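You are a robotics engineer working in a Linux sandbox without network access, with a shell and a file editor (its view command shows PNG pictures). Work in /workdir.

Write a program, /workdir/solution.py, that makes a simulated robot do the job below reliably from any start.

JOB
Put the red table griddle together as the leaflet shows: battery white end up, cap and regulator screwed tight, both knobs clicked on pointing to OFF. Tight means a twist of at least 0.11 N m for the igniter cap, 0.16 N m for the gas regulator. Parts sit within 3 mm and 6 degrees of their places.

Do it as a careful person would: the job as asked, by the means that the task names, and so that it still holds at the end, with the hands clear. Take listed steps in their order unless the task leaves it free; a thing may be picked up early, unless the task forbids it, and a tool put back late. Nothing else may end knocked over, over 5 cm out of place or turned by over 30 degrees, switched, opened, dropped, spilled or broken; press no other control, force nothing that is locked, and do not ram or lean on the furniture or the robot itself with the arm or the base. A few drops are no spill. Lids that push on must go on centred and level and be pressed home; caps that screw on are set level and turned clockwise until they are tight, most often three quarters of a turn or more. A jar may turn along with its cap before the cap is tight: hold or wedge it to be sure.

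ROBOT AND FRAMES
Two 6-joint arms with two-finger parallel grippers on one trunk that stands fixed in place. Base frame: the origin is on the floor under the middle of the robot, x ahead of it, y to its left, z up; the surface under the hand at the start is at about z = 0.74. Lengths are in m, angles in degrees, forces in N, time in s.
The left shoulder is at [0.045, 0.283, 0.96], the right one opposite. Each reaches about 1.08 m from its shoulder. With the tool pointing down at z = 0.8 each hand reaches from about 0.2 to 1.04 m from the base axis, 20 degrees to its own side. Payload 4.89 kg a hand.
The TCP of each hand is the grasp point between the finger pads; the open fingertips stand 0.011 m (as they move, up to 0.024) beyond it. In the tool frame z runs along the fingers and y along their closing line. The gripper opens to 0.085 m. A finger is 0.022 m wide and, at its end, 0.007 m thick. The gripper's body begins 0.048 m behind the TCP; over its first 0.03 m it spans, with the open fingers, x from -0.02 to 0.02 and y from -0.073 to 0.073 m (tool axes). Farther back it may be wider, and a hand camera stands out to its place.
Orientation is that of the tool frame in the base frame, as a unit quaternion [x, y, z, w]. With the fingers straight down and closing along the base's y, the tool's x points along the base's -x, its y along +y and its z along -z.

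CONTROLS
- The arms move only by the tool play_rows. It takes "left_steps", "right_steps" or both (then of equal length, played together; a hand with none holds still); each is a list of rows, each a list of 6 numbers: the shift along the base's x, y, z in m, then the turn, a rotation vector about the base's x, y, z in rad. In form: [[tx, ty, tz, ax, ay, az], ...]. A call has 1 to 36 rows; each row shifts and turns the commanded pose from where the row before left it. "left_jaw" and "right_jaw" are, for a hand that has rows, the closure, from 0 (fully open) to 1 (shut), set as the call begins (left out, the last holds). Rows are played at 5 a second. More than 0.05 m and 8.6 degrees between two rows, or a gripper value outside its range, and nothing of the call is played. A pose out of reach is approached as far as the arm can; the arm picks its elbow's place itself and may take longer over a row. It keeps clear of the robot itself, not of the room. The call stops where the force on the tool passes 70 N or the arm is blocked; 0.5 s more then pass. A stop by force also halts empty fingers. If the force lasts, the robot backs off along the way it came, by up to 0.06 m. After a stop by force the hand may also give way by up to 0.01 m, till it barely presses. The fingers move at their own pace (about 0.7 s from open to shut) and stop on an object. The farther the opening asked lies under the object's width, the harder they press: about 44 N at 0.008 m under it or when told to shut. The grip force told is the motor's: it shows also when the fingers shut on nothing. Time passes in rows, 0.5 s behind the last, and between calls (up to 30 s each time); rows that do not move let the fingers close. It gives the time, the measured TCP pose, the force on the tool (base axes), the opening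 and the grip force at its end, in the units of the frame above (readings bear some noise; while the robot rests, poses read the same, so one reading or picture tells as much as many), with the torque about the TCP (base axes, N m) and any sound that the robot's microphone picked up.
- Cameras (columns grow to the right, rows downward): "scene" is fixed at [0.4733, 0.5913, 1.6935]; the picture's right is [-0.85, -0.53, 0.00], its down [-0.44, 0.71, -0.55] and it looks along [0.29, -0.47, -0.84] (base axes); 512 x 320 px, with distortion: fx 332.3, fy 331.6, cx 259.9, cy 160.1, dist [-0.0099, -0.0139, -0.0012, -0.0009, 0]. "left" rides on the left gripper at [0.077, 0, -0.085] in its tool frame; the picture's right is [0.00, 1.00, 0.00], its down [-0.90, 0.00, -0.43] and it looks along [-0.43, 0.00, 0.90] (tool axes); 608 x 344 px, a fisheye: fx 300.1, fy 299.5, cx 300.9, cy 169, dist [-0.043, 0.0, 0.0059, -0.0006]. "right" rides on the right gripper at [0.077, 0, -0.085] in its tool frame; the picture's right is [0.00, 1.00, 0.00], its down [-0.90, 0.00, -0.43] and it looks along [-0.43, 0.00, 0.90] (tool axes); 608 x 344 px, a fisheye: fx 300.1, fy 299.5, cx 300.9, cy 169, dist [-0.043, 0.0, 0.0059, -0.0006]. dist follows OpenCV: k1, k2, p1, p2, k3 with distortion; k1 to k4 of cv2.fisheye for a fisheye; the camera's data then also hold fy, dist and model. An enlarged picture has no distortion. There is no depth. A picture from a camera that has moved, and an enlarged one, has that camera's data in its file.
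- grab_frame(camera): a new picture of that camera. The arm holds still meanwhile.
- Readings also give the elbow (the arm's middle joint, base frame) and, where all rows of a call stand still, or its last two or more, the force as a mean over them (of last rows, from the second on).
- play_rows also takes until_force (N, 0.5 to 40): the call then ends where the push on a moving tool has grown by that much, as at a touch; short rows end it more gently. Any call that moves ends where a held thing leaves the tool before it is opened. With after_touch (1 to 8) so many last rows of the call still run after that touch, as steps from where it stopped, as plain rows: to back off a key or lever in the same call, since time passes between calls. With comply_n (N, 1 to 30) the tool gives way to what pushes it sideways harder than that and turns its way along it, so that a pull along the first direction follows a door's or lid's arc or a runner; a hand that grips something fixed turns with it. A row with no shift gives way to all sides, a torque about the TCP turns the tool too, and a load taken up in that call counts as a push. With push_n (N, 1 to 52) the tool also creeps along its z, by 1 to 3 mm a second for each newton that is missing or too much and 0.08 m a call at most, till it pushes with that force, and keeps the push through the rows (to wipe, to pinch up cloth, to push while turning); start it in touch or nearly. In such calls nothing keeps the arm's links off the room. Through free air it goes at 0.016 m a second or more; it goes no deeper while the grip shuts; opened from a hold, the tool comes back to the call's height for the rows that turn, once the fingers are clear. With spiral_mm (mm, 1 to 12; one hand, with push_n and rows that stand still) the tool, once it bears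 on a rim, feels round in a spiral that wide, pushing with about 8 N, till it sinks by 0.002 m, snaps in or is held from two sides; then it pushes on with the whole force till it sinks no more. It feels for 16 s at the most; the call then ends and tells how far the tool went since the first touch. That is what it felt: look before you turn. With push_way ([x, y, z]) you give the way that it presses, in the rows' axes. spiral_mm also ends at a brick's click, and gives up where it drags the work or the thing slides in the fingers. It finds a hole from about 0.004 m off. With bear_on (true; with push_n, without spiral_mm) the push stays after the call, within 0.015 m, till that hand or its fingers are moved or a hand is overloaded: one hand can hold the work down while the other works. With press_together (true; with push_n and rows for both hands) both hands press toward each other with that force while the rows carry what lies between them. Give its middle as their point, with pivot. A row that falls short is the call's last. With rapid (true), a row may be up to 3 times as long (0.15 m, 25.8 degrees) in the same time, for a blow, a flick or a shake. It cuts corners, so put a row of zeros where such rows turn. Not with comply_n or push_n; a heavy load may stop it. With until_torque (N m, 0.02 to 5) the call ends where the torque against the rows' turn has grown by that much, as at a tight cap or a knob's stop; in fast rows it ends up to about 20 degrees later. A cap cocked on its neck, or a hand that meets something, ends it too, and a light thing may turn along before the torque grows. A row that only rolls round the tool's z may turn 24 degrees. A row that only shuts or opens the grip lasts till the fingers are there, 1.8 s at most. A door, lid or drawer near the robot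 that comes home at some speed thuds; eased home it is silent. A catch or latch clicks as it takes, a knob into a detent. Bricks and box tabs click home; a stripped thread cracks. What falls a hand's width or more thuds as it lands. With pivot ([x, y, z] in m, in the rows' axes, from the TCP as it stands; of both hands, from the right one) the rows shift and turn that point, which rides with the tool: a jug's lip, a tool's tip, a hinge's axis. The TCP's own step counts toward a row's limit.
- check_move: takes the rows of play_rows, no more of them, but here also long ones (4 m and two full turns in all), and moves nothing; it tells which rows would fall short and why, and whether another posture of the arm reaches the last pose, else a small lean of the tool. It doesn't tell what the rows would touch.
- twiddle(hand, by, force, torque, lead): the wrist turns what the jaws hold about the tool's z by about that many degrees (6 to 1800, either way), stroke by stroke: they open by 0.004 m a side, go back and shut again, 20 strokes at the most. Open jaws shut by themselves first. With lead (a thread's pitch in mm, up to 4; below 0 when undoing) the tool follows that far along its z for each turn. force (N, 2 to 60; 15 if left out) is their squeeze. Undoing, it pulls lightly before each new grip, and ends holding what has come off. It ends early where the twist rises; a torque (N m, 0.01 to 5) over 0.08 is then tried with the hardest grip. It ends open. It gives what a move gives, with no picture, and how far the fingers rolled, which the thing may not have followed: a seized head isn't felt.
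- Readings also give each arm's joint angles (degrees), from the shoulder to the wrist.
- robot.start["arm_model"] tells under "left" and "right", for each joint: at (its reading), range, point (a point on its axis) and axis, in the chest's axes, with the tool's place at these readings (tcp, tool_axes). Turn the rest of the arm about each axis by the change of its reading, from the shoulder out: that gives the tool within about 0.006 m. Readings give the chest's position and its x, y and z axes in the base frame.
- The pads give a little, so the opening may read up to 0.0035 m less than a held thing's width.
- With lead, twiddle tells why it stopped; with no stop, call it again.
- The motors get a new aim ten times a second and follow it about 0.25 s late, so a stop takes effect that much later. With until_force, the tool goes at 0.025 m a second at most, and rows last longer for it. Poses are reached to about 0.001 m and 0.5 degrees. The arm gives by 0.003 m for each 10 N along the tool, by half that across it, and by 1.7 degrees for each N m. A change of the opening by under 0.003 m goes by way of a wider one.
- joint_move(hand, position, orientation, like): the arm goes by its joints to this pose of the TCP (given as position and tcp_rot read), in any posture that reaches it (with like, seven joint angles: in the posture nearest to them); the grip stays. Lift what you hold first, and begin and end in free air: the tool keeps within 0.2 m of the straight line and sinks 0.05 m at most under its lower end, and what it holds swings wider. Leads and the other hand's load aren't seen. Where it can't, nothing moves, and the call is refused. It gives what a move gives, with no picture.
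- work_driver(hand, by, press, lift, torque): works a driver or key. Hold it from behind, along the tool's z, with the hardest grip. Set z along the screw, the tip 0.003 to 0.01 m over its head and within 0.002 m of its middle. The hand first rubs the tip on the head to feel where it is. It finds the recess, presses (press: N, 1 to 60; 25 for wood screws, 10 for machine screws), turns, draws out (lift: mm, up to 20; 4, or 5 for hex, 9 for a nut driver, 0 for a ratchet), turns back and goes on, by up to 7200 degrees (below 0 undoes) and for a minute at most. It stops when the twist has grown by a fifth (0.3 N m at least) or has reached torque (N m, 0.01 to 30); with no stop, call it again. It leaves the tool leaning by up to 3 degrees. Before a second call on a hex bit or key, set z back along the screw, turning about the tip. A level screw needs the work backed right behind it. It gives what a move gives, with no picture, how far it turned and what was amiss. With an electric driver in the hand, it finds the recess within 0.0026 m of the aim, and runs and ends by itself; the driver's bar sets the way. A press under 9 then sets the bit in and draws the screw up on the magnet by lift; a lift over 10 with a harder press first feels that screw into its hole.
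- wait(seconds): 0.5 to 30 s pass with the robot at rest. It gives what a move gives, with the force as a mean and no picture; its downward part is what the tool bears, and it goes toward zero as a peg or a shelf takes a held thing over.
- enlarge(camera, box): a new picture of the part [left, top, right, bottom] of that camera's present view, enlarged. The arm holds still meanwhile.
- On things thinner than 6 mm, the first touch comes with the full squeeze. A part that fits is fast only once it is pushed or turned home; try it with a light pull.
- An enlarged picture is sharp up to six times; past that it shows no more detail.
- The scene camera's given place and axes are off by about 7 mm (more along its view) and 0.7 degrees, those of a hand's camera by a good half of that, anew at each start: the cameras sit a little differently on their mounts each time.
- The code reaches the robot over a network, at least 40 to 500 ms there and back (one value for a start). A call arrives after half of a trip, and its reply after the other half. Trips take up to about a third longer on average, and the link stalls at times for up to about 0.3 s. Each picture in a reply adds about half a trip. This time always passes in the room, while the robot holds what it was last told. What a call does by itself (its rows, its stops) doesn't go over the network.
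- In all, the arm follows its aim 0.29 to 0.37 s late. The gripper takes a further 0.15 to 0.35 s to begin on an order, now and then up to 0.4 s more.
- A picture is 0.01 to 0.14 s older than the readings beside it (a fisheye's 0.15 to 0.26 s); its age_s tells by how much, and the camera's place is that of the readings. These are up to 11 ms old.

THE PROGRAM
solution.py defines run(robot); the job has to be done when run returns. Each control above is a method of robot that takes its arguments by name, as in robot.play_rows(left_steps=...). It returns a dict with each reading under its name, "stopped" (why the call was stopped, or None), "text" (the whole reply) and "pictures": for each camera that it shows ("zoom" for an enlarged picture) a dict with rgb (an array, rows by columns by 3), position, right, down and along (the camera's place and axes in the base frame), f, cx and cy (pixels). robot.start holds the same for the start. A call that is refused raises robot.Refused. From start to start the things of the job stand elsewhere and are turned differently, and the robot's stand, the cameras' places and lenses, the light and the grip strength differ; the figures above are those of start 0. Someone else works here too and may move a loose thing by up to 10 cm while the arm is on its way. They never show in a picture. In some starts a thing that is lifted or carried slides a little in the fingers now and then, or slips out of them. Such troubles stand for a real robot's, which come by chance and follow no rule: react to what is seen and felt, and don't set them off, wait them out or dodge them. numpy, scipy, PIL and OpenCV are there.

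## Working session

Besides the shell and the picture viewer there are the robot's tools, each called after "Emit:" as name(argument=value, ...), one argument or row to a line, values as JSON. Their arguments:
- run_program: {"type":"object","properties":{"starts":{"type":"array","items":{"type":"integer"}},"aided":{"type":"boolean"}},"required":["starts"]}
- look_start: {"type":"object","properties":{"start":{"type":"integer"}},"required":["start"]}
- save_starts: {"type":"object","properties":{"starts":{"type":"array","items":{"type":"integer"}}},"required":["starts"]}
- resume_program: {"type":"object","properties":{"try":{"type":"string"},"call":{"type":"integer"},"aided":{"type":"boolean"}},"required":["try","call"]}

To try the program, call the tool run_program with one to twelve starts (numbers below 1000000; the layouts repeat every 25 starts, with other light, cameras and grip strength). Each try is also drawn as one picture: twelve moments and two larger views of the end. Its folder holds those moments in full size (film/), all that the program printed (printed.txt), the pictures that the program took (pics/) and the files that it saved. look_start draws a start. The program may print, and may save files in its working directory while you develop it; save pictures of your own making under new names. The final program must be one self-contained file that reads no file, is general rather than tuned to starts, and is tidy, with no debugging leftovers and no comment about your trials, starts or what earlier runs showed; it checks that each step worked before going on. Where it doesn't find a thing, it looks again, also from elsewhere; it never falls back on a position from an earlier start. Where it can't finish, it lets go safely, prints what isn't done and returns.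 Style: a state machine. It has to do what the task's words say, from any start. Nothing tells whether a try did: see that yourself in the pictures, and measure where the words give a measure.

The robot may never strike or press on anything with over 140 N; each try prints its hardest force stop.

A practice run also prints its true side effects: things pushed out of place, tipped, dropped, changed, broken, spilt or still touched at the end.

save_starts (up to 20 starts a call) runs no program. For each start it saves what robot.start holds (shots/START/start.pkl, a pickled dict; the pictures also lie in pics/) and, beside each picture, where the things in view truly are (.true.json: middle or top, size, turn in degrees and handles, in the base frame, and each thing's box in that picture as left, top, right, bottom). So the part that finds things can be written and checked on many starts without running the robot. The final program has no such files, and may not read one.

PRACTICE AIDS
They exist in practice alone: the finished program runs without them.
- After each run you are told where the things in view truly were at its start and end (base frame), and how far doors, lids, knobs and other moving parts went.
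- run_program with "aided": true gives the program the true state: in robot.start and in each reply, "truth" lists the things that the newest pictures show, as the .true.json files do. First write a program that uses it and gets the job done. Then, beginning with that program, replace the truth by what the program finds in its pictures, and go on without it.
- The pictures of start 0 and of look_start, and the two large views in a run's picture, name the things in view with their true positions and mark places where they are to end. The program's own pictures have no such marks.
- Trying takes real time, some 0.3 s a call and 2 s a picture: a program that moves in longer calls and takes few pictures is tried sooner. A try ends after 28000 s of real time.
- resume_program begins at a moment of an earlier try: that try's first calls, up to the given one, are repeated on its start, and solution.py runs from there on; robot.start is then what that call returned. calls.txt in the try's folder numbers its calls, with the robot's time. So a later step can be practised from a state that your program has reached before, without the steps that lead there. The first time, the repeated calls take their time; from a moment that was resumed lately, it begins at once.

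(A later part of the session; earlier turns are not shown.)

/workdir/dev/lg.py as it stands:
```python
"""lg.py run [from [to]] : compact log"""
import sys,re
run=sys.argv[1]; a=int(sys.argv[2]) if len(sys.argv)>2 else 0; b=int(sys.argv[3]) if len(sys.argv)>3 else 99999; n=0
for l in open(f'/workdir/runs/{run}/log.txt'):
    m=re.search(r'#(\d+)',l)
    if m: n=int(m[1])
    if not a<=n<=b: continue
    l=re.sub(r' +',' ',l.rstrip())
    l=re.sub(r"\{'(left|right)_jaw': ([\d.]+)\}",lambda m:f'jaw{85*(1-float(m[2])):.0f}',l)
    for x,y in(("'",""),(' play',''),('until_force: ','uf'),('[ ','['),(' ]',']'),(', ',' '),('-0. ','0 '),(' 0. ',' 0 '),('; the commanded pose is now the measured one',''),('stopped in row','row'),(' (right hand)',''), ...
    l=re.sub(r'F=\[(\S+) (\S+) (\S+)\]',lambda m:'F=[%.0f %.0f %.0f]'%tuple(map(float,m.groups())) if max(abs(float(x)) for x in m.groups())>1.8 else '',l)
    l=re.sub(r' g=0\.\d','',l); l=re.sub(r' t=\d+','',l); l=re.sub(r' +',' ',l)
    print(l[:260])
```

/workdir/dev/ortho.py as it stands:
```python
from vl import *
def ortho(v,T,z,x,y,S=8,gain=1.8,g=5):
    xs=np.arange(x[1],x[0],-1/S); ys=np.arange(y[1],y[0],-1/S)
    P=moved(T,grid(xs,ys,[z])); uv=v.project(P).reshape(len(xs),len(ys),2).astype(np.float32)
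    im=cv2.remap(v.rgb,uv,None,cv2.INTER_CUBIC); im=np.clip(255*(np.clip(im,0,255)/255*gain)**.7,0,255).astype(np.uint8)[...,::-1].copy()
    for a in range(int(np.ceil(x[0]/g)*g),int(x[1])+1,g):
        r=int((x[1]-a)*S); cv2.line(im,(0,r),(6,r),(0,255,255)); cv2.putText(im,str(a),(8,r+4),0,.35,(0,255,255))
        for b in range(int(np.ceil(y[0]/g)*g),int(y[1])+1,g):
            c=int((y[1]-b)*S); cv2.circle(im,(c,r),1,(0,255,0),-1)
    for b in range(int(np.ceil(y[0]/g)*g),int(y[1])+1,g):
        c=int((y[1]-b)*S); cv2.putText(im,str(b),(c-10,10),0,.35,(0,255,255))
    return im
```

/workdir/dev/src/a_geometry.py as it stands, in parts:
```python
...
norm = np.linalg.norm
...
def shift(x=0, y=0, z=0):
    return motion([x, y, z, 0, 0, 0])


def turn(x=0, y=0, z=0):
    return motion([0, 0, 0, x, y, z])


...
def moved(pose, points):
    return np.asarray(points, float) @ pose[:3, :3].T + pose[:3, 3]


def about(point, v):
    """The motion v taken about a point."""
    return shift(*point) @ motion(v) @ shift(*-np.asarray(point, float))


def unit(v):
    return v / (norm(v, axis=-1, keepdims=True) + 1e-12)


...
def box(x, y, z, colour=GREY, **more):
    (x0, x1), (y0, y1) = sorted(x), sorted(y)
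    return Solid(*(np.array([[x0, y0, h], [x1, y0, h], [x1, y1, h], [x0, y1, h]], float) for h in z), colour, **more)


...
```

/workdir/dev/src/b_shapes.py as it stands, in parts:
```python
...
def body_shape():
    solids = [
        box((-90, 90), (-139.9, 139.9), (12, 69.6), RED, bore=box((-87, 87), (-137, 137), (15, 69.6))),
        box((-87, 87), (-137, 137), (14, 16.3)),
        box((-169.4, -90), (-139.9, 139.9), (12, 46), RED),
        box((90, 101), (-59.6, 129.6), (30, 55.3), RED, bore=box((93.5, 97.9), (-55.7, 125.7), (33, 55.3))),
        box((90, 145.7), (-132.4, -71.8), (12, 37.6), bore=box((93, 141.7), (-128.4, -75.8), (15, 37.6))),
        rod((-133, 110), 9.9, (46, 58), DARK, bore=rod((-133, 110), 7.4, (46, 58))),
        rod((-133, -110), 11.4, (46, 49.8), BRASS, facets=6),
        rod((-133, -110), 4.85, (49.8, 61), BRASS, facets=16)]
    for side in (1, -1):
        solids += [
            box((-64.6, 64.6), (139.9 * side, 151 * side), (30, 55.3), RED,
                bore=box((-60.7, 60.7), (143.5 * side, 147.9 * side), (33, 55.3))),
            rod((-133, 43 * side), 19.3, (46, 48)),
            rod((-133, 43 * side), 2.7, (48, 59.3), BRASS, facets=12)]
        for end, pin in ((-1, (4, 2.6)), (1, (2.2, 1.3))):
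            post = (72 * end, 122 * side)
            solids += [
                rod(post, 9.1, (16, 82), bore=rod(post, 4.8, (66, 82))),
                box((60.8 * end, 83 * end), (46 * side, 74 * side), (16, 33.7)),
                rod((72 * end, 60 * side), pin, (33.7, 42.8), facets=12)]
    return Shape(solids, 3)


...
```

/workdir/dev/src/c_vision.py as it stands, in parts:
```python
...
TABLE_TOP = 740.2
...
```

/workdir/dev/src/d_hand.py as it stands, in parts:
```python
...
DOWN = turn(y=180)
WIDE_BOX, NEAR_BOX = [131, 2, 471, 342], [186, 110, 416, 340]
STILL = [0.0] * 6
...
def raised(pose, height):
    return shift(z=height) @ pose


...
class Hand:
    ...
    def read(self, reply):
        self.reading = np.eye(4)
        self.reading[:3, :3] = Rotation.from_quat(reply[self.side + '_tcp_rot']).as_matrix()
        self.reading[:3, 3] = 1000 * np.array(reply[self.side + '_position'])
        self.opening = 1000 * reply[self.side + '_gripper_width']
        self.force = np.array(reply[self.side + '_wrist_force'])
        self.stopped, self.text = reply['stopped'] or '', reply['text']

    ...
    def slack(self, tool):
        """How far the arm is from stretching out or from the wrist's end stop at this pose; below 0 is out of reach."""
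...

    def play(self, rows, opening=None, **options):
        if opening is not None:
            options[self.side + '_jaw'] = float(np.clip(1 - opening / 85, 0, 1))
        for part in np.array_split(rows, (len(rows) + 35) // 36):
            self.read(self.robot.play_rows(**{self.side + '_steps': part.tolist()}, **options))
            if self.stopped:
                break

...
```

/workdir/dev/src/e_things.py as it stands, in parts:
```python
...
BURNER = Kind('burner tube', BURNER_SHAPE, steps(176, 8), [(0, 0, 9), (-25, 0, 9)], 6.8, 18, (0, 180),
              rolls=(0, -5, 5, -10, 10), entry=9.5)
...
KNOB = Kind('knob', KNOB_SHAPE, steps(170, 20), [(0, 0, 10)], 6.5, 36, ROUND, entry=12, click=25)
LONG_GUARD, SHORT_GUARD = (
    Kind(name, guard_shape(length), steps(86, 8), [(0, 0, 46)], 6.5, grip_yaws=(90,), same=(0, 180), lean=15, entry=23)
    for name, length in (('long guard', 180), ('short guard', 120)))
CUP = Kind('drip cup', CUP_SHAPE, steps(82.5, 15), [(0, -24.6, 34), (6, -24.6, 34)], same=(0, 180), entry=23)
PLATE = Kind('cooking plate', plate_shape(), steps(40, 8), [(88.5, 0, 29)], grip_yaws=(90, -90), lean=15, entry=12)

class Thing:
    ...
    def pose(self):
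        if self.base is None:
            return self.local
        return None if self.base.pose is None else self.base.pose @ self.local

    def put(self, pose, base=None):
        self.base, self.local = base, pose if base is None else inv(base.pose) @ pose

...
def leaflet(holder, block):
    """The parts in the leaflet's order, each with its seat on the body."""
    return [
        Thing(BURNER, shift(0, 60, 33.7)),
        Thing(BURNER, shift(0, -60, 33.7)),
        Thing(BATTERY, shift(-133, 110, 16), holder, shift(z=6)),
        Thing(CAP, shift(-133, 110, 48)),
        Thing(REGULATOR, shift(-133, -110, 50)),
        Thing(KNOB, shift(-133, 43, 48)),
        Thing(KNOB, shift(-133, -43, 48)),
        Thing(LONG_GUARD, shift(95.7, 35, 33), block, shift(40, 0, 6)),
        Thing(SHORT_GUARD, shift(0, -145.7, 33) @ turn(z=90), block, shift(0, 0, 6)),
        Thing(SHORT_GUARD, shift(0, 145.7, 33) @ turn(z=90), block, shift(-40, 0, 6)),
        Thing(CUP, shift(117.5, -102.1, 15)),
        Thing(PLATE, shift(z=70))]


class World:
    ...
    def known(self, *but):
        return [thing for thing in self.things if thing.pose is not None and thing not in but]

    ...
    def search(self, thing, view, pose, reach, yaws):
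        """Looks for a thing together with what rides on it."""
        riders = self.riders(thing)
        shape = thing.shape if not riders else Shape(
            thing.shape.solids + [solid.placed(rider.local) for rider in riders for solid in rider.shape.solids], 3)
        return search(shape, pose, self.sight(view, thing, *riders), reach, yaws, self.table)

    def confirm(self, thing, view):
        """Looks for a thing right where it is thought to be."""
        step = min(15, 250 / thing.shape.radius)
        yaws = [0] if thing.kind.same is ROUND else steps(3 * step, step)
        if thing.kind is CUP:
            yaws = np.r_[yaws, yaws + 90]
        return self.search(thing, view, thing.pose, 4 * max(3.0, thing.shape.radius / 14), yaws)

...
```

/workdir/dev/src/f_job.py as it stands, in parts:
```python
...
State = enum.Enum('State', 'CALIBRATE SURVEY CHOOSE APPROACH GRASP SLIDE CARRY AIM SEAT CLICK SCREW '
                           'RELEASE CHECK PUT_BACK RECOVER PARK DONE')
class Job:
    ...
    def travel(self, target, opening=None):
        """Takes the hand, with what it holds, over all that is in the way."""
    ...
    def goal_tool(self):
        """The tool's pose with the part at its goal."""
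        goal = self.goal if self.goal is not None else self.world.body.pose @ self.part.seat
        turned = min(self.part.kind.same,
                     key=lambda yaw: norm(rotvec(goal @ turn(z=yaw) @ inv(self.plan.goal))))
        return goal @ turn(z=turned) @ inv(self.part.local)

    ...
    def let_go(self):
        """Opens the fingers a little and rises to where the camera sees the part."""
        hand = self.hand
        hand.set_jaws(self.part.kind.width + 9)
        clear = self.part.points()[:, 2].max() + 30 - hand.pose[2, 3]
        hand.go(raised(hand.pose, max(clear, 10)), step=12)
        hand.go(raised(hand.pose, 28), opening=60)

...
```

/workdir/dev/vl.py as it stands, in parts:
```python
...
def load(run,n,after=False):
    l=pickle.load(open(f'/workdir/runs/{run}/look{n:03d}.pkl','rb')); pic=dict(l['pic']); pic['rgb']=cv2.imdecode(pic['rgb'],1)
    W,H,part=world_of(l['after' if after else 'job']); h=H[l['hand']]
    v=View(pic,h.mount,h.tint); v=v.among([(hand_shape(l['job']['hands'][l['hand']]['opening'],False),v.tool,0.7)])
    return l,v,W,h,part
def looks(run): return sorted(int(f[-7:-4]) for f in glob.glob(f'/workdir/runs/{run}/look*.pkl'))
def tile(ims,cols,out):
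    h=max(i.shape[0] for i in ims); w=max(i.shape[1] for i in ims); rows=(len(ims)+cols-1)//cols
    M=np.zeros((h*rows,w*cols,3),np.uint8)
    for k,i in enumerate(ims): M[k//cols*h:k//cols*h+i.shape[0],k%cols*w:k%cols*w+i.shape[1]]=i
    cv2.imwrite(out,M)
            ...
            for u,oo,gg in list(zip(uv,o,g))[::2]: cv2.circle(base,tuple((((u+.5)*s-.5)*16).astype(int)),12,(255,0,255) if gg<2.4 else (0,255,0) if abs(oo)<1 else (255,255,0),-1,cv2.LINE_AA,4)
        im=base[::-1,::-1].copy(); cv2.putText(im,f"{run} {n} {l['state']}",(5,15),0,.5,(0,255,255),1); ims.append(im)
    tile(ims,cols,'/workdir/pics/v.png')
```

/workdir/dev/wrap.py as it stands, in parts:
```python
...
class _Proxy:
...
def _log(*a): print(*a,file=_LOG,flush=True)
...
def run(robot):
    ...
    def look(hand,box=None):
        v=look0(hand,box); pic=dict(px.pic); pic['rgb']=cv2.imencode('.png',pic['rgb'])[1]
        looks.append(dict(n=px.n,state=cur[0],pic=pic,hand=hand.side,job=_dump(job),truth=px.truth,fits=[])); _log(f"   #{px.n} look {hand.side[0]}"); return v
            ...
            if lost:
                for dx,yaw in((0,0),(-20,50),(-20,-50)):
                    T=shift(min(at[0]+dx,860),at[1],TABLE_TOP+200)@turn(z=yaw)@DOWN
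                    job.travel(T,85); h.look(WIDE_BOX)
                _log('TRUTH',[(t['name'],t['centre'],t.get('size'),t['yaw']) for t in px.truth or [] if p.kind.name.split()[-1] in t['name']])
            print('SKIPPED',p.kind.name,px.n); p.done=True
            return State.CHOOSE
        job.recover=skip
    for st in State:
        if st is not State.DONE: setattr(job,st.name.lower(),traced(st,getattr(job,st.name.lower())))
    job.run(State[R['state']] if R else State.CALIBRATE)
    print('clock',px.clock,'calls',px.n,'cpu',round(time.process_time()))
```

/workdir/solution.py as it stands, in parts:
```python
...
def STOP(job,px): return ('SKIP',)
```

```bash
cd /workdir/dev; for a in "2 213 223" "2 277 283" "3 34 41" "3 118 122" "3 158 169"; do set -- $a; echo "== $a"; python lg.py 016_start$1 $2 $3 | cut -c1-170 ; done; python vl.py 016_start0 227 229 234 244 273 278 016_start3 161 171 016_start2 225
```

```text
== 2 213 223
 #213 l n=1 jaw12 p=[929.8 379.2 808.7] w=11.9
 #214 l n=2 p=[929.9 379.5 829.] w=11.9
 #215 l n=1 jaw60 p=[929.5 379.3 856.7] w=60.1
 #216 look l
 search group reach=33 merit=0.86 at [968. 387.1 740.1 0 0 9.1] [-0.5 0 0 0 0 -0.4] 0.2s
CHOOSE #216 short guard slide guard block
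APPROACH #216 short guard
 #217 l n=1 jaw60 p=[927.2 379.7 858.4] w=60.1
 #218 look l
 search group reach=33 merit=0.87 at [967.8 386.9 740.3 0 0 9.1] [-0.2 -0.2 0.2 0 0 -0.] 0.2s
 fit short guard sup=0.52 d=[0 0 0 0 0 -0.1] at [928. 380.5 746.3 0 -0.2 9.1]
APPROACH #218 short guard
GRASP #218 short guard
 #219 l n=1 jaw23 p=[927.6 380.7 858.6] w=22.8
 #220 l n=10 {uf6} p=[926.4 380.1 809.2] w=22.8
 #221 l n=1 jaw0 p=[926.4 380.1 809.3] w=2.7 g=20.2
CARRY #221 short guard
 #222 l n=17 p=[918.5 369.8 895.5] w=0.1 g=19.8 [row 8: the held thing left the tool]
!!! TROUBLE the short guard is not in the fingers
RECOVER #222 short guard
 #223 l n=1 jaw9 p=[919.2 369.6 897.6] w=9.7
== 2 277 283
 #277 l n=14 jaw60 p=[821.3 461.1 845.9] w=60.1
 #278 look l
 search cooking plate reach=49 merit=0.71 at [732.7 462.9 740.1 0 0 -1.8] [-0.1 -0.6 0 0 0 -0.] 0.4s
APPROACH #278 cooking plate
GRASP #278 cooking plate
 #279 l n=1 jaw23 p=[820.7 463.3 846.2] w=22.5
 #280 l n=13 {uf6} p=[819.5 462.7 785.7] w=22.5
 #281 l n=1 jaw0 p=[819.7 462.7 785.7] w=3.5 g=21.4
CARRY #281 cooking plate
 #282 l n=22 p=[843.5 345.9 888.] w=0.0 g=20.1 [row 13: the held thing left the tool]
!!! TROUBLE the cooking plate is not in the fingers
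RECOVER #282 cooking plate
 #283 l n=1 jaw9 p=[843.5 347.9 890.5] w=9.8
== 3 34 41
 #34 look r
 fit body sup=0.85 d=[0.1 0.3 -0.2 0 0. -0.] at [869.5 99.6 739.9 0 0. 2.7]
 fit burner tube sup=0.82 d=[0 -0.1 -0.5 -0.2 0.2 -0.1] at [866.7 159.4 773.1 -0.2 0.2 2.6]
CHOOSE #34 burner tube
APPROACH #34 burner tube
 #35 r n=12 jaw60 p=[714.2 -151.7 846.1] w=59.8
 #36 look r
 search burner tube reach=24 merit=0.93 at [719. -153.3 740.1 0 0. -2.8] [0.3 -0.6 -0.1 0 0. -0.1] 0.3s
APPROACH #36 burner tube
GRASP #36 burner tube
 #37 r n=1 jaw38 p=[717.7 -151.6 846.7] w=38.1
 #38 r n=16 {uf6} p=[715.8 -151.5 767.1] w=38.1
 #39 r n=1 jaw0 p=[715.8 -151.5 767.3] w=18.0 g=34.8
CARRY #39 burner tube
 #40 r n=15 p=[756.8 -97.7 861.9] w=0.0 g=28.0 [row 10: the held thing left the tool]
!!! TROUBLE the burner tube is not in the fingers
RECOVER #40 burner tube
 #41 r n=2 jaw9 p=[756.1 -98.4 891.] w=10.0
== 3 118 122
 #118 look r
 search knob reach=12 merit=0.83 at [773.6 -351.9 740.2 0 0 -25.2] [0.2 0 0 0 0 0.6] 0.2s
APPROACH #118 knob
GRASP #118 knob
 #119 r n=1 jaw56 p=[774.3 -350.5 845.8] w=56.7
 #120 r n=16 {uf6} p=[775.3 -350. 769.3] w=56.7
 #121 r n=1 p=[774.5 -350.3 766.6] w=56.7
 #122 r n=1 jaw0 p=[774.6 -350.6 766.4] w=0.2 g=20.7
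!!! TROUBLE the knob is not in the fingers
RECOVER #122 knob
== 3 158 169
 #158 l n=26 jaw60 p=[956.1 424.3 860.2] w=60.2
 #159 look l
 search group reach=33 merit=0.74 at [917.3 430.8 740.5 0 0 -5.4] [0.5 0.3 0.1 0 0 -0.1] 0.2s
 fit long guard sup=0.48 d=[-0.1 0 0 0 0 -0.] at [957.1 427. 746.5 0 -0.1 -5.5]
APPROACH #159 long guard
GRASP #159 long guard
 #160 l n=1 jaw23 p=[957.6 423.6 860.1] w=23.7
 #161 l n=10 {uf6} p=[957.3 423.5 810.9] w=23.7
 #162 l n=1 jaw0 p=[957.4 423.4 811.] w=3.1 g=29.6
CARRY #162 long guard
 #163 l n=31 p=[905.7 140.6 896.7] w=3.1 g=30.4
AIM #163 long guard
 #164 look l
 fit long guard sup=0.93 d=[0. -0.7 0.3 -0.6 0 0.] at [905. 139.5 832.6 -0.5 1.1 -176.9]
 fit body sup=0.91 d=[0.1 2.5 0.1 0 0 0.] at [811.1 99.7 740. 0 0.1 3.3]
SEAT #164 long guard
 #165 l n=1 p=[904.8 141.8 897.1] w=3.1 g=30.0
 #166 l n=7 {uf6} p=[904.6 142.6 864.] w=3.1 g=29.8
 #167 l n=1 p=[904.9 142.3 862.8] w=3.1 g=30.1
 #168 l n=15 {uf4} p=[905.4 141. 842.4] w=3.1 g=29.9 ["row 14: the force on the tool changed by as much as was asked; the commanded pose now lies on the rows line as far 
 #169 l n=4 {push_n: 8 spiral_mm: 3 } p=[902.1 141.1 841.7] F=[9 -1 8] w=3.6 g=30.2 [the left tool went since the first touch: [-0.0031 0.0002 -0.0008]]Traceback (most recent call last):
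  File "/workdir/dev/vl.py", line 30, in <module>
    l,v,W,h,part=load(run,n,True)
                 ~~~~^^^^^^^^^^^^
  File "/workdir/dev/vl.py", line 12, in load
    l=pickle.load(open(f'/workdir/runs/{run}/look{n:03d}.pkl','rb')); pic=dict(l['pic']); pic['rgb']=cv2.imdecode(pic['rgb'],1)
                  ~~~~^^^^^^^^^^^^^^^^^^^^^^^^^^^^^^^^^^^^^^^^^^^^^
FileNotFoundError: [Errno 2] No such file or directory: '/workdir/runs/016_start3/look161.pkl'
```

```bash
cd /workdir/dev; python vl.py 016_start0 227 229 234 244 273 278 016_start3 159 171 016_start4 $(python lg.py 016_start4 260 264 | grep look | head -1 | sed 's/ #\([0-9]*\).*/\1/')
```

```text
(no output)
```

View /workdir/pics/v.png

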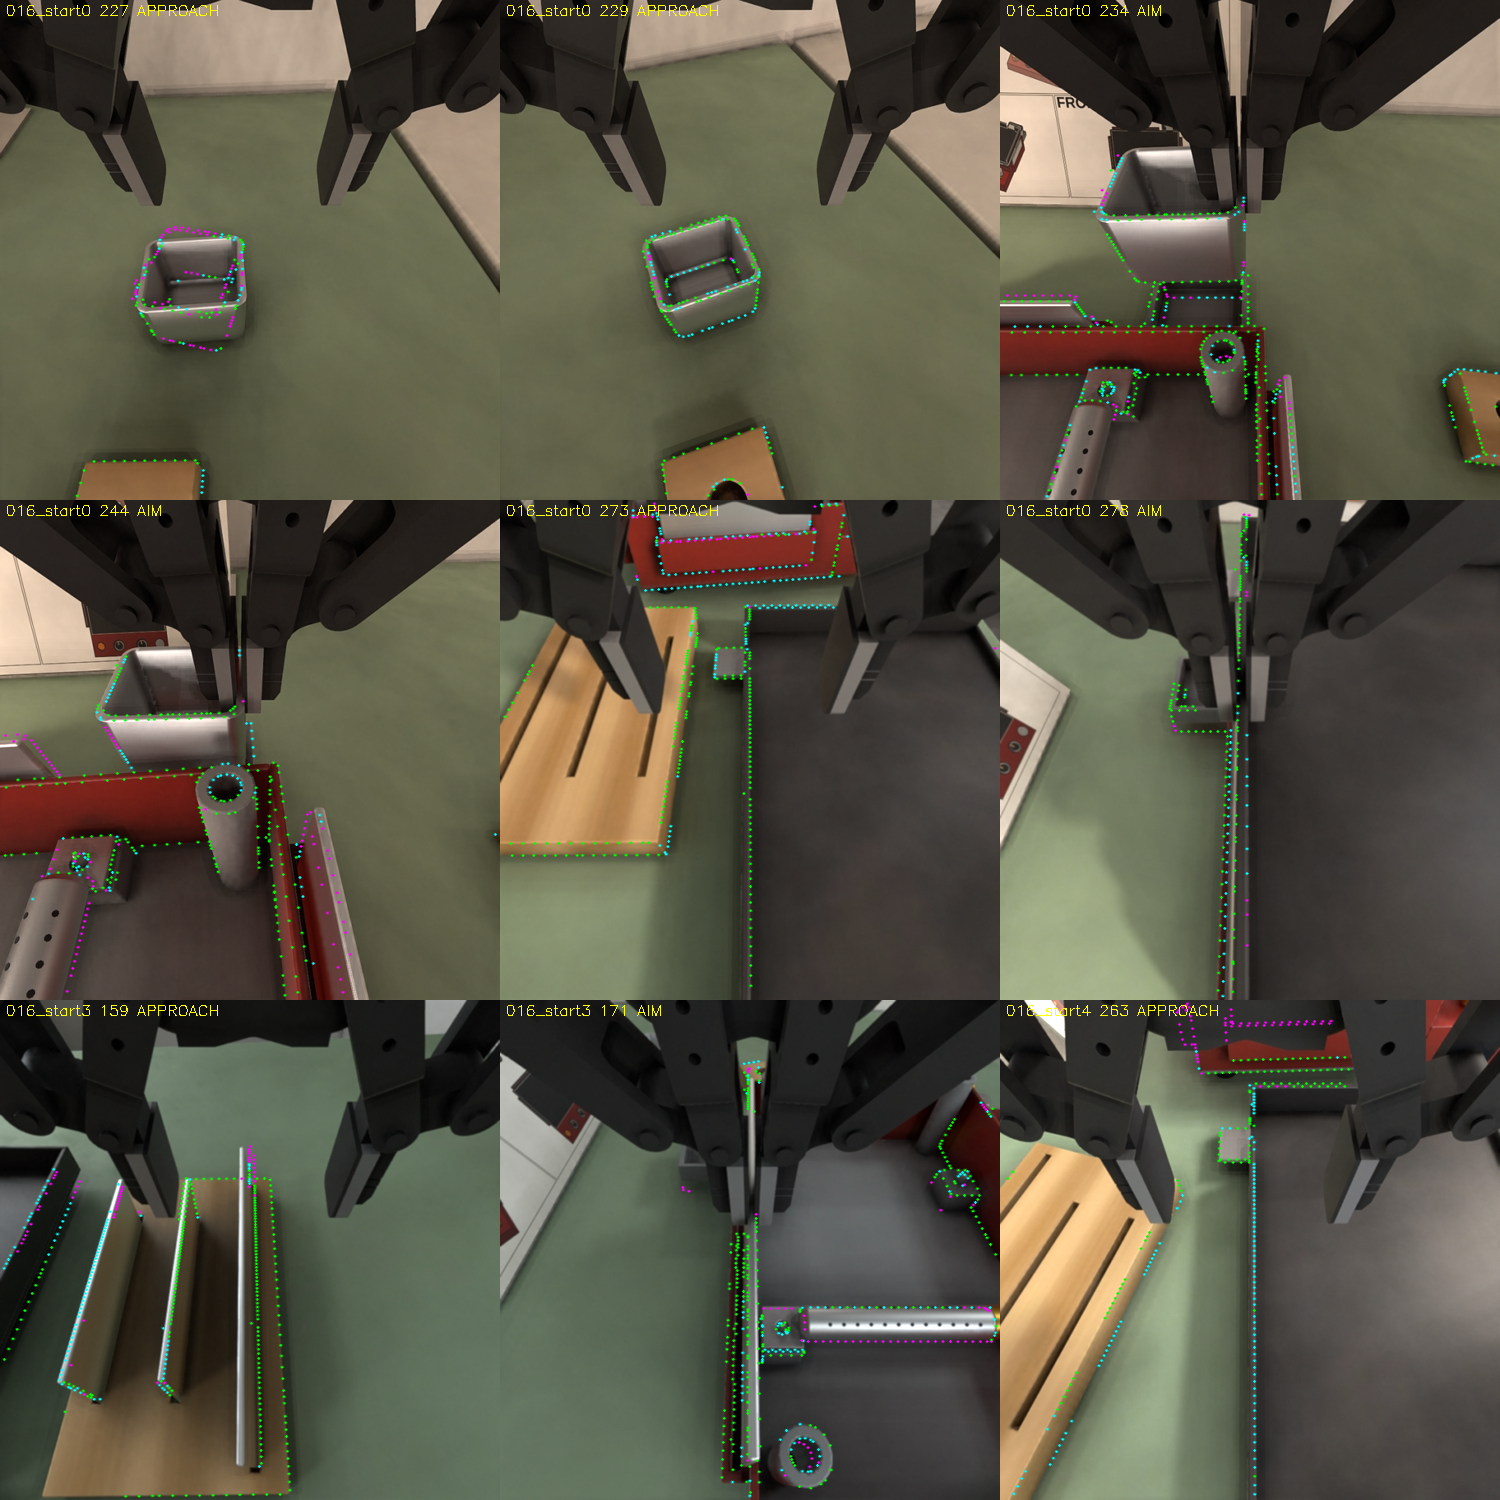

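```bash
cd /workdir/dev; cat > seats.py <<'E'
import sys,re,glob
for f in sorted(glob.glob(f'/workdir/runs/{sys.argv[1]}*/log.txt')):
    out=[]; off=None; L=open(f).read().split('\n'); z=0
    for i,l in enumerate(L):
        m=re.search(r'p=\[\s*(\S+)\s+(\S+)\s+(\S+?)\s*\]',l)
        if m: z=float(m[3])
        if l.startswith('AIM'):
            name=l.split(None,2)[2].strip(); q=re.search(r'sup=(\S+) d=\[(.*?)\] at \[(.*?)\]',L[i+2]); b=re.search(r'at \[(.*?)\]',L[i+3])
            if q and b: off=float(q[3].split()[2])-z-float(b[1].split()[2]); out.append(f'| {name.split()[0][:4]} s{q[1]}') if re.search(sys.argv[2],name) else None; on=re.search(sys.argv[2],name)
        if off is not None and on and ("until_force': 4" in l or 'spiral' in l): out.append(('sp' if 'spiral' in l else '')+f'{z+off:.1f}')
    print(f.split('/')[3],' '.join(out))
E
python seats.py 016 'guard|cup|plate'
python - <<'E'
from ortho import *
ims=[]
for run in('016_start4','016_start5'):
  for n in looks(run):
    l,v,W,h,p=load(run,n,True)
    if p and p.kind is KNOB and l['state'] in('APPROACH','AIM','CHECK'):
        T=p.pose if p.base is not h else v.tool@p.local
        ims.append(ortho(v,T,20,(-21,21),(-21,21),6,1.6,10)); cv2.putText(ims[-1],f"{n} {l['state']}",(60,245),0,.5,(0,255,255))
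tile(ims,6,'/workdir/pics/v.png')
E
```

```text
016_start0 | long s0.94 34.0 | shor s0.73 54.3 sp33.9 | shor s0.95 34.7 | drip s0.70 26.5 sp25.7 | drip s0.78 37.0 sp25.4 | drip s0.78 38.2 sp26.4 | drip s0.86 37.0 sp25.3 | cook s0.79 65.6
016_start1 | long s0.97 33.5 | shor s0.94 34.6 | shor s0.95 33.0 | drip s0.85 24.2 sp24.0 | drip s0.69 26.2 sp25.8 | drip s0.72 26.3 sp25.9 | drip s0.73 37.9 sp25.2 -16.0
016_start2 | long s0.99 34.3 | shor s1.00 33.5 | drip s0.79 36.0 sp25.4 | drip s0.37 -24.0 sp-35.3 | drip s0.31 -22.0 | drip s0.28 -73.6
016_start3 | long s0.93 38.3 sp37.6 | long s0.91 37.6 sp37.2 | long s0.99 55.3 sp37.9 | long s0.97 54.8 sp36.4 | shor s0.92 34.5 | shor s0.94 35.2 sp34.4 | drip s0.70 36.7 sp25.8 | drip s0.76 25.7 sp25.1 | drip s0.75 25.3 sp24.9 | drip s0.75 26.3 sp25.5 -14.8
016_start4 | long s0.91 34.6 | shor s1.00 34.3 | shor s0.97 33.2 | drip s0.69 38.3 sp25.5 | drip s0.62 24.6 sp24.3 | drip s0.72 26.3 sp26.5 | drip s0.84 25.2 sp24.8
016_start5 | long s0.94 35.0 sp33.4 | shor s0.95 34.5 | shor s0.91 53.9 sp33.4
016_start6 | long s0.96 32.9 | shor s1.00 33.8 | shor s1.00 34.2 | cook s0.68 79.9 sp70.2 -8.8
016_start7 | long s0.89 34.6 | shor s0.98 34.8 | shor s0.96 34.9 | drip s0.74 24.7 sp24.0 | drip s0.71 25.9 sp25.3 | drip s0.68 25.6 sp25.1 | drip s0.72 26.0 sp25.0
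```

View /workdir/pics/v.png

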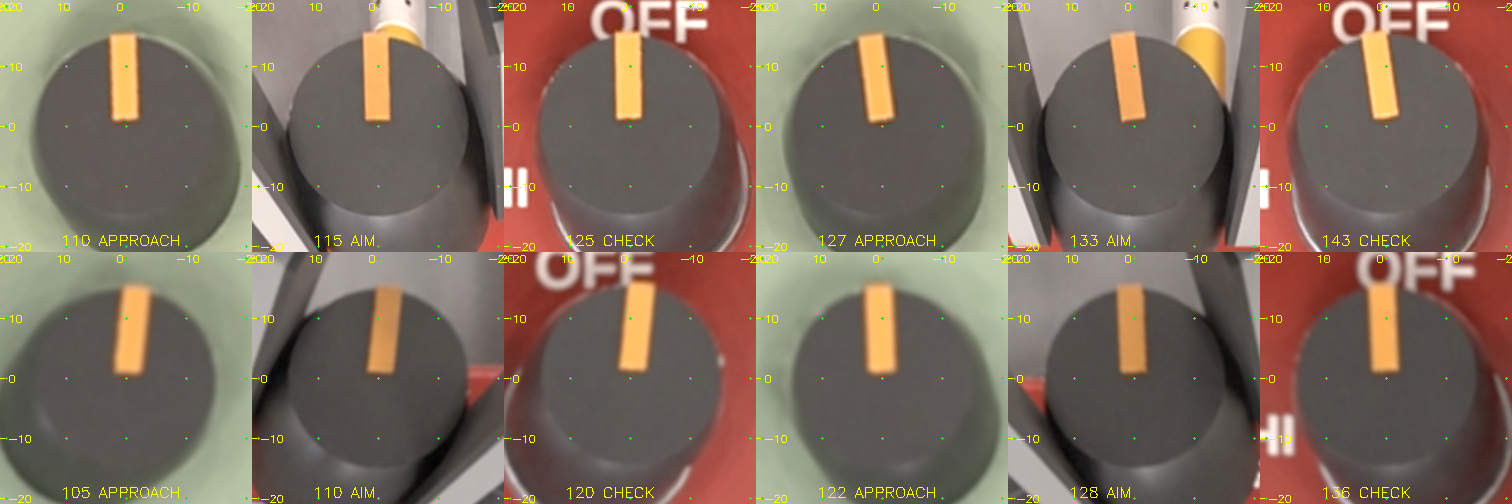

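```bash
cd /workdir/dev; python lg.py 016_start1 14 16 | cut -c1-120; python lg.py 016_start5 14 16 | cut -c1-120;  python lg.py 016_start5 210 216 | cut -c1-150; python - <<'E'
import pickle,glob
from vl import *
for n in looks('016_start3'):
    l=pickle.load(open(f'/workdir/runs/016_start3/look{n:03d}.pkl','rb'))
    if n>200: print(n,l['state'],l['hand'],end='; ')
E
```

```text
 #14 l n=8 jaw85 p=[722. 98.1 1008.5] w=85.3
 #15 look l
 search body reach=350 merit=0.88 at [866.7 88.7 739.9 0 0 -1.8] 3.0s
 search cooking plate reach=350 merit=0.94 at [740.3 427. 740.2 0 0. 1.] 3.3s
 search group reach=350 merit=0.87 at [958.9 401.4 740.2 0 0. 9.] 5.6s
 search group reach=357 merit=0.90 at [890.4 -149.2 740.2 0 0 -31.9] 3.6s
 search igniter cap reach=357 merit=0.96 at [864.2 -237.4 740.2 0 0 -0.] 0.1s
 search burner tube reach=357 merit=0.82 at [695.8 -167.4 740.2 0 0. 1.5] 6.5s
 search burner tube reach=357 merit=0.79 at [1078.3 42.2 740.2 0 0 91.9] 7.0s
 search knob reach=357 merit=0.83 at [715.4 -315.1 740.2 0 0 -65.9] 2.5s
 search knob reach=357 merit=0.80 at [747.2 -236.1 740.2 0 0 33.8] 2.1s
 search gas regulator reach=357 merit=0.92 at [843.4 -340.5 740.2 0 0 0.] 0.9s
 search drip cup reach=357 merit=0.90 at [908.4 -304.4 740.2 0 0 6.7] 8.5s
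CHOOSE #15 None
APPROACH #15 burner tube
 #16 l n=9 jaw60 p=[693.9 -167.3 846.4] w=60.5
 #14 l n=8 jaw85 p=[718.4 99.4 1009.4] w=85.0
 #15 look l
 search body reach=355 merit=0.88 at [811.6 90.3 740.2 0 0 -0.8] 3.5s
 search cooking plate reach=355 merit=0.92 at [729.4 435. 740.2 0 0 -1.8] 3.8s
 search group reach=355 merit=0.90 at [962.1 399.2 740.2 0 0 -13.6] 6.5s
 search group reach=358 merit=0.89 at [905.7 -184.6 740.2 0 0 -4.] 4.4s
 search igniter cap reach=358 merit=0.96 at [847.3 -238.5 740.2 0 0 -0.] 0.2s
 search burner tube reach=358 merit=0.80 at [761.3 -115.8 740.2 0 0 0.9] 7.3s
 search burner tube reach=358 merit=0.79 at [756.6 -170. 740.2 0 0 1.1] 6.2s
 search knob reach=358 merit=0.67 at [753.7 -237.4 740.2 0 0 46.] 1.3s
 search knob reach=363 merit=0.82 at [751.4 -238.4 740.2 0 0 46.] 2.0s
 search knob reach=358 merit=0.47 at [1112. -100.8 740.2 0 0 86.] 1.2s
 search knob reach=363 merit=0.73 at [640. -229.3 740.2 0 0 -22.] 1.9s
 search knob reach=355 merit=0.44 at [1161.8 55.9 740.2 0 0 -6.] 2.8s
 search gas regulator reach=358 merit=0.80 at [860.9 -322.3 740.2 0 0 -0.] 0.7s
 search drip cup reach=358 merit=0.65 at [1009.6 -165.6 740.2 0 0 7.9] 7.7s
 search drip cup reach=363 merit=0.70 at [1013.5 -162.2 740.2 0 0 16.3] 6.6s
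 search drip cup reach=358 merit=0.56 at [1169. 213.5 740.2 0 0 -88.4] 8.3s
 search drip cup reach=355 merit=0.57 at [797.4 545.6 740.2 0 0 -3.7] 8.5s
 search drip cup reach=355 merit=0.53 at [1072.4 207.7 740.2 0 0. 10.3] 13.9s
CHOOSE #15 None
APPROACH #15 burner tube
 #16 l n=8 p=[618.2 401.9 1040.7] w=85.0
 #210 l n=2 p=[807.8 239. 856.] w=12.0
 #211 l n=1 jaw60 p=[808.1 237.7 884.2] w=60.4
CHECK #211 short guard
 #212 look l
 fit body sup=0.95 d=[-0.5 0 0 0. 0 -0.1] at [810.8 92.2 740.5 0 0.1 -0.8]
 fit short guard sup=0.80 d=[0.1 0.2 -0.2 0.4 -0.5 0.2] at [812.8 238. 773.3 0.8 0 89.4]
CHOOSE #212 short guard
APPROACH #212 drip cup
 #213 l n=7 p=[619.9 401.3 1038.7] w=60.4
 #214 r n=11 jaw60 p=[1014.8 -191.5 846.5] w=60.0
 #215 look r
 search drip cup reach=12 merit=0.51 at [1009.4 -161. 740.2 0 0 106.5] [-3.6 2.3 0 0 0 90.2] 0.6s
 search drip cup reach=157 merit=0.55 at [1009.5 -164. 740.2 0 0 16.8] 3.6s
!!! TROUBLE the drip cup is not where it was
RECOVER #215 drip cup
 #216 r n=3 jaw69 p=[1013.8 -190.9 891.4] w=69.1
CHOOSE #216 drip cup
APPROACH #216 cooking plate
204 APPROACH left; 209 AIM left; 217 CHECK left; 219 APPROACH left; 227 SLIDE left; 229 APPROACH left; 235 AIM left; 243 CHECK left; 246 APPROACH right; 252 AIM right; 260 AIM right; 267 AIM right; 277 AIM right; 296 PUT_BACK left; 300 PUT_BACK left; 
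```

```bash
cd /workdir/dev
python - <<'E'
p='src/b_shapes.py'; s=open(p).read()
s=s.replace("bore=box((93, 141.7), (-128.4, -75.8), (15, 37.6))","bore=box((93, 141.7), (-128.4, -75.8), (25, 37.6))").replace("(33, 55.3)","(34, 55.3)").replace("(12, 37.6), bore","(22, 37.6), bore")
open(p,'w').write(s)
p='src/e_things.py'; s=open(p).read()
s=s.replace("shift(95.7, 35, 33)","shift(95.7, 35, 34)").replace("145.7, 33)","145.7, 34)").replace("-102.1, 15)","-102.1, 25)").replace("same=(0, 180), entry=23)\nPLATE","same=(0, 180), entry=13)\nPLATE").replace("entry=23)\n    for","entry=22)\n    for")
open(p,'w').write(s)
p='src/d_hand.py'; s=open(p).read()
s=s.replace("""    def play(self, rows""","""    def gaze(self, point, yaw):
        \"\"\"The pose from which the camera looks at a point, leaning outward no more than the reach needs; or None.\"\"\"
        tool = shift(*point) @ turn(z=yaw) @ DOWN @ shift(-45, 0, -160)
        outward = np.cross(unit((point - self.shoulder) * [1, 1, 0]), [0, 0, 1])
        leaning = (about(point, np.r_[0, 0, 0, lean * outward]) @ tool for lean in range(0, 31, 5))
        return next((pose for pose in leaning if self.slack(pose) > 0), None)

    def play(self, rows""")
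open(p,'w').write(s)
p='wrap.py'; s=open(p).read()
s=s.replace("""    for st in State:
        if st is not State.DONE: setattr""","""    if 'DROP' in STOP(job,px):
        rng=np.random.default_rng(int(abs(px.start['left_position'][0])*1e4)); carry0=job.carry; ref0=job.refind; surv0=job.survey
        def refind(t,v):
            try: ref0(t,v)
            except Trouble: pass
        job.refind=refind
        def carry():
            h=job.hand; p=job.part
            if rng.random()>(.45 if p.kind is BURNER else .55 if p.kind is KNOB else .8): return carry0()
            got=[]; h.play=lambda rows,*a,**k: got.extend(rows); job.travel(raised(job.goal_tool(),p.kind.entry+15)); del h.play
            top=next((i for i,r in enumerate(got) if r==STILL),1); k=int(min(len(got)-1,top+rng.choice([-1,0,1,2,3,4,5,6,8,10]))); k=max(k,1)
            h.play(got[:k]); at=h.pose[:3,3].copy(); h.play(got[k:k+3],p.kind.width+3.5); p.put(None); p.done=True; job.lost=at
            h.play([STILL],p.kind.width+20); _log('DROPPED',p.kind.name,at.round())
            at[2]=TABLE_TOP
            for rnd in (0,1):
                for yaw in (-100,0,100)[::1-2*rnd]:
                    T=h.gaze(at,yaw)
                    if T is not None: job.travel(T,85); h.look(WIDE_BOX)
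                tr=[t for t in px.truth or [] if p.kind.name.split()[-1]==t['name'].split()[-1] and ('guard' not in t['name'] or p.kind.name.split()[0] in t['name']) and all(norm(moved(o.pose,o.shape.centre)-np.array(t['centre'])*1000)>12 for o in W.known() if o.kind is p.kind)]
                _log('TRUTH',[(t['name'],t['centre'],t['yaw']) for t in tr])
                if not tr: break
                c=np.array(tr[0]['centre'])*1000
                if norm((c-at)[:2])<45 or c[2]<700: break
                at=c*[1,1,0]+[0,0,TABLE_TOP]
            return State.CHOOSE
        job.carry=carry
        def screw(): job.let_go(); return State.CHECK
        job.screw=screw; job.put_back=lambda:State.DONE
    for st in State:
        if st is not State.DONE: setattr""")
open(p,'w').write(s)
E
python build.py dev "('SKIP','DROP')"
```

```text
1440 lines
```

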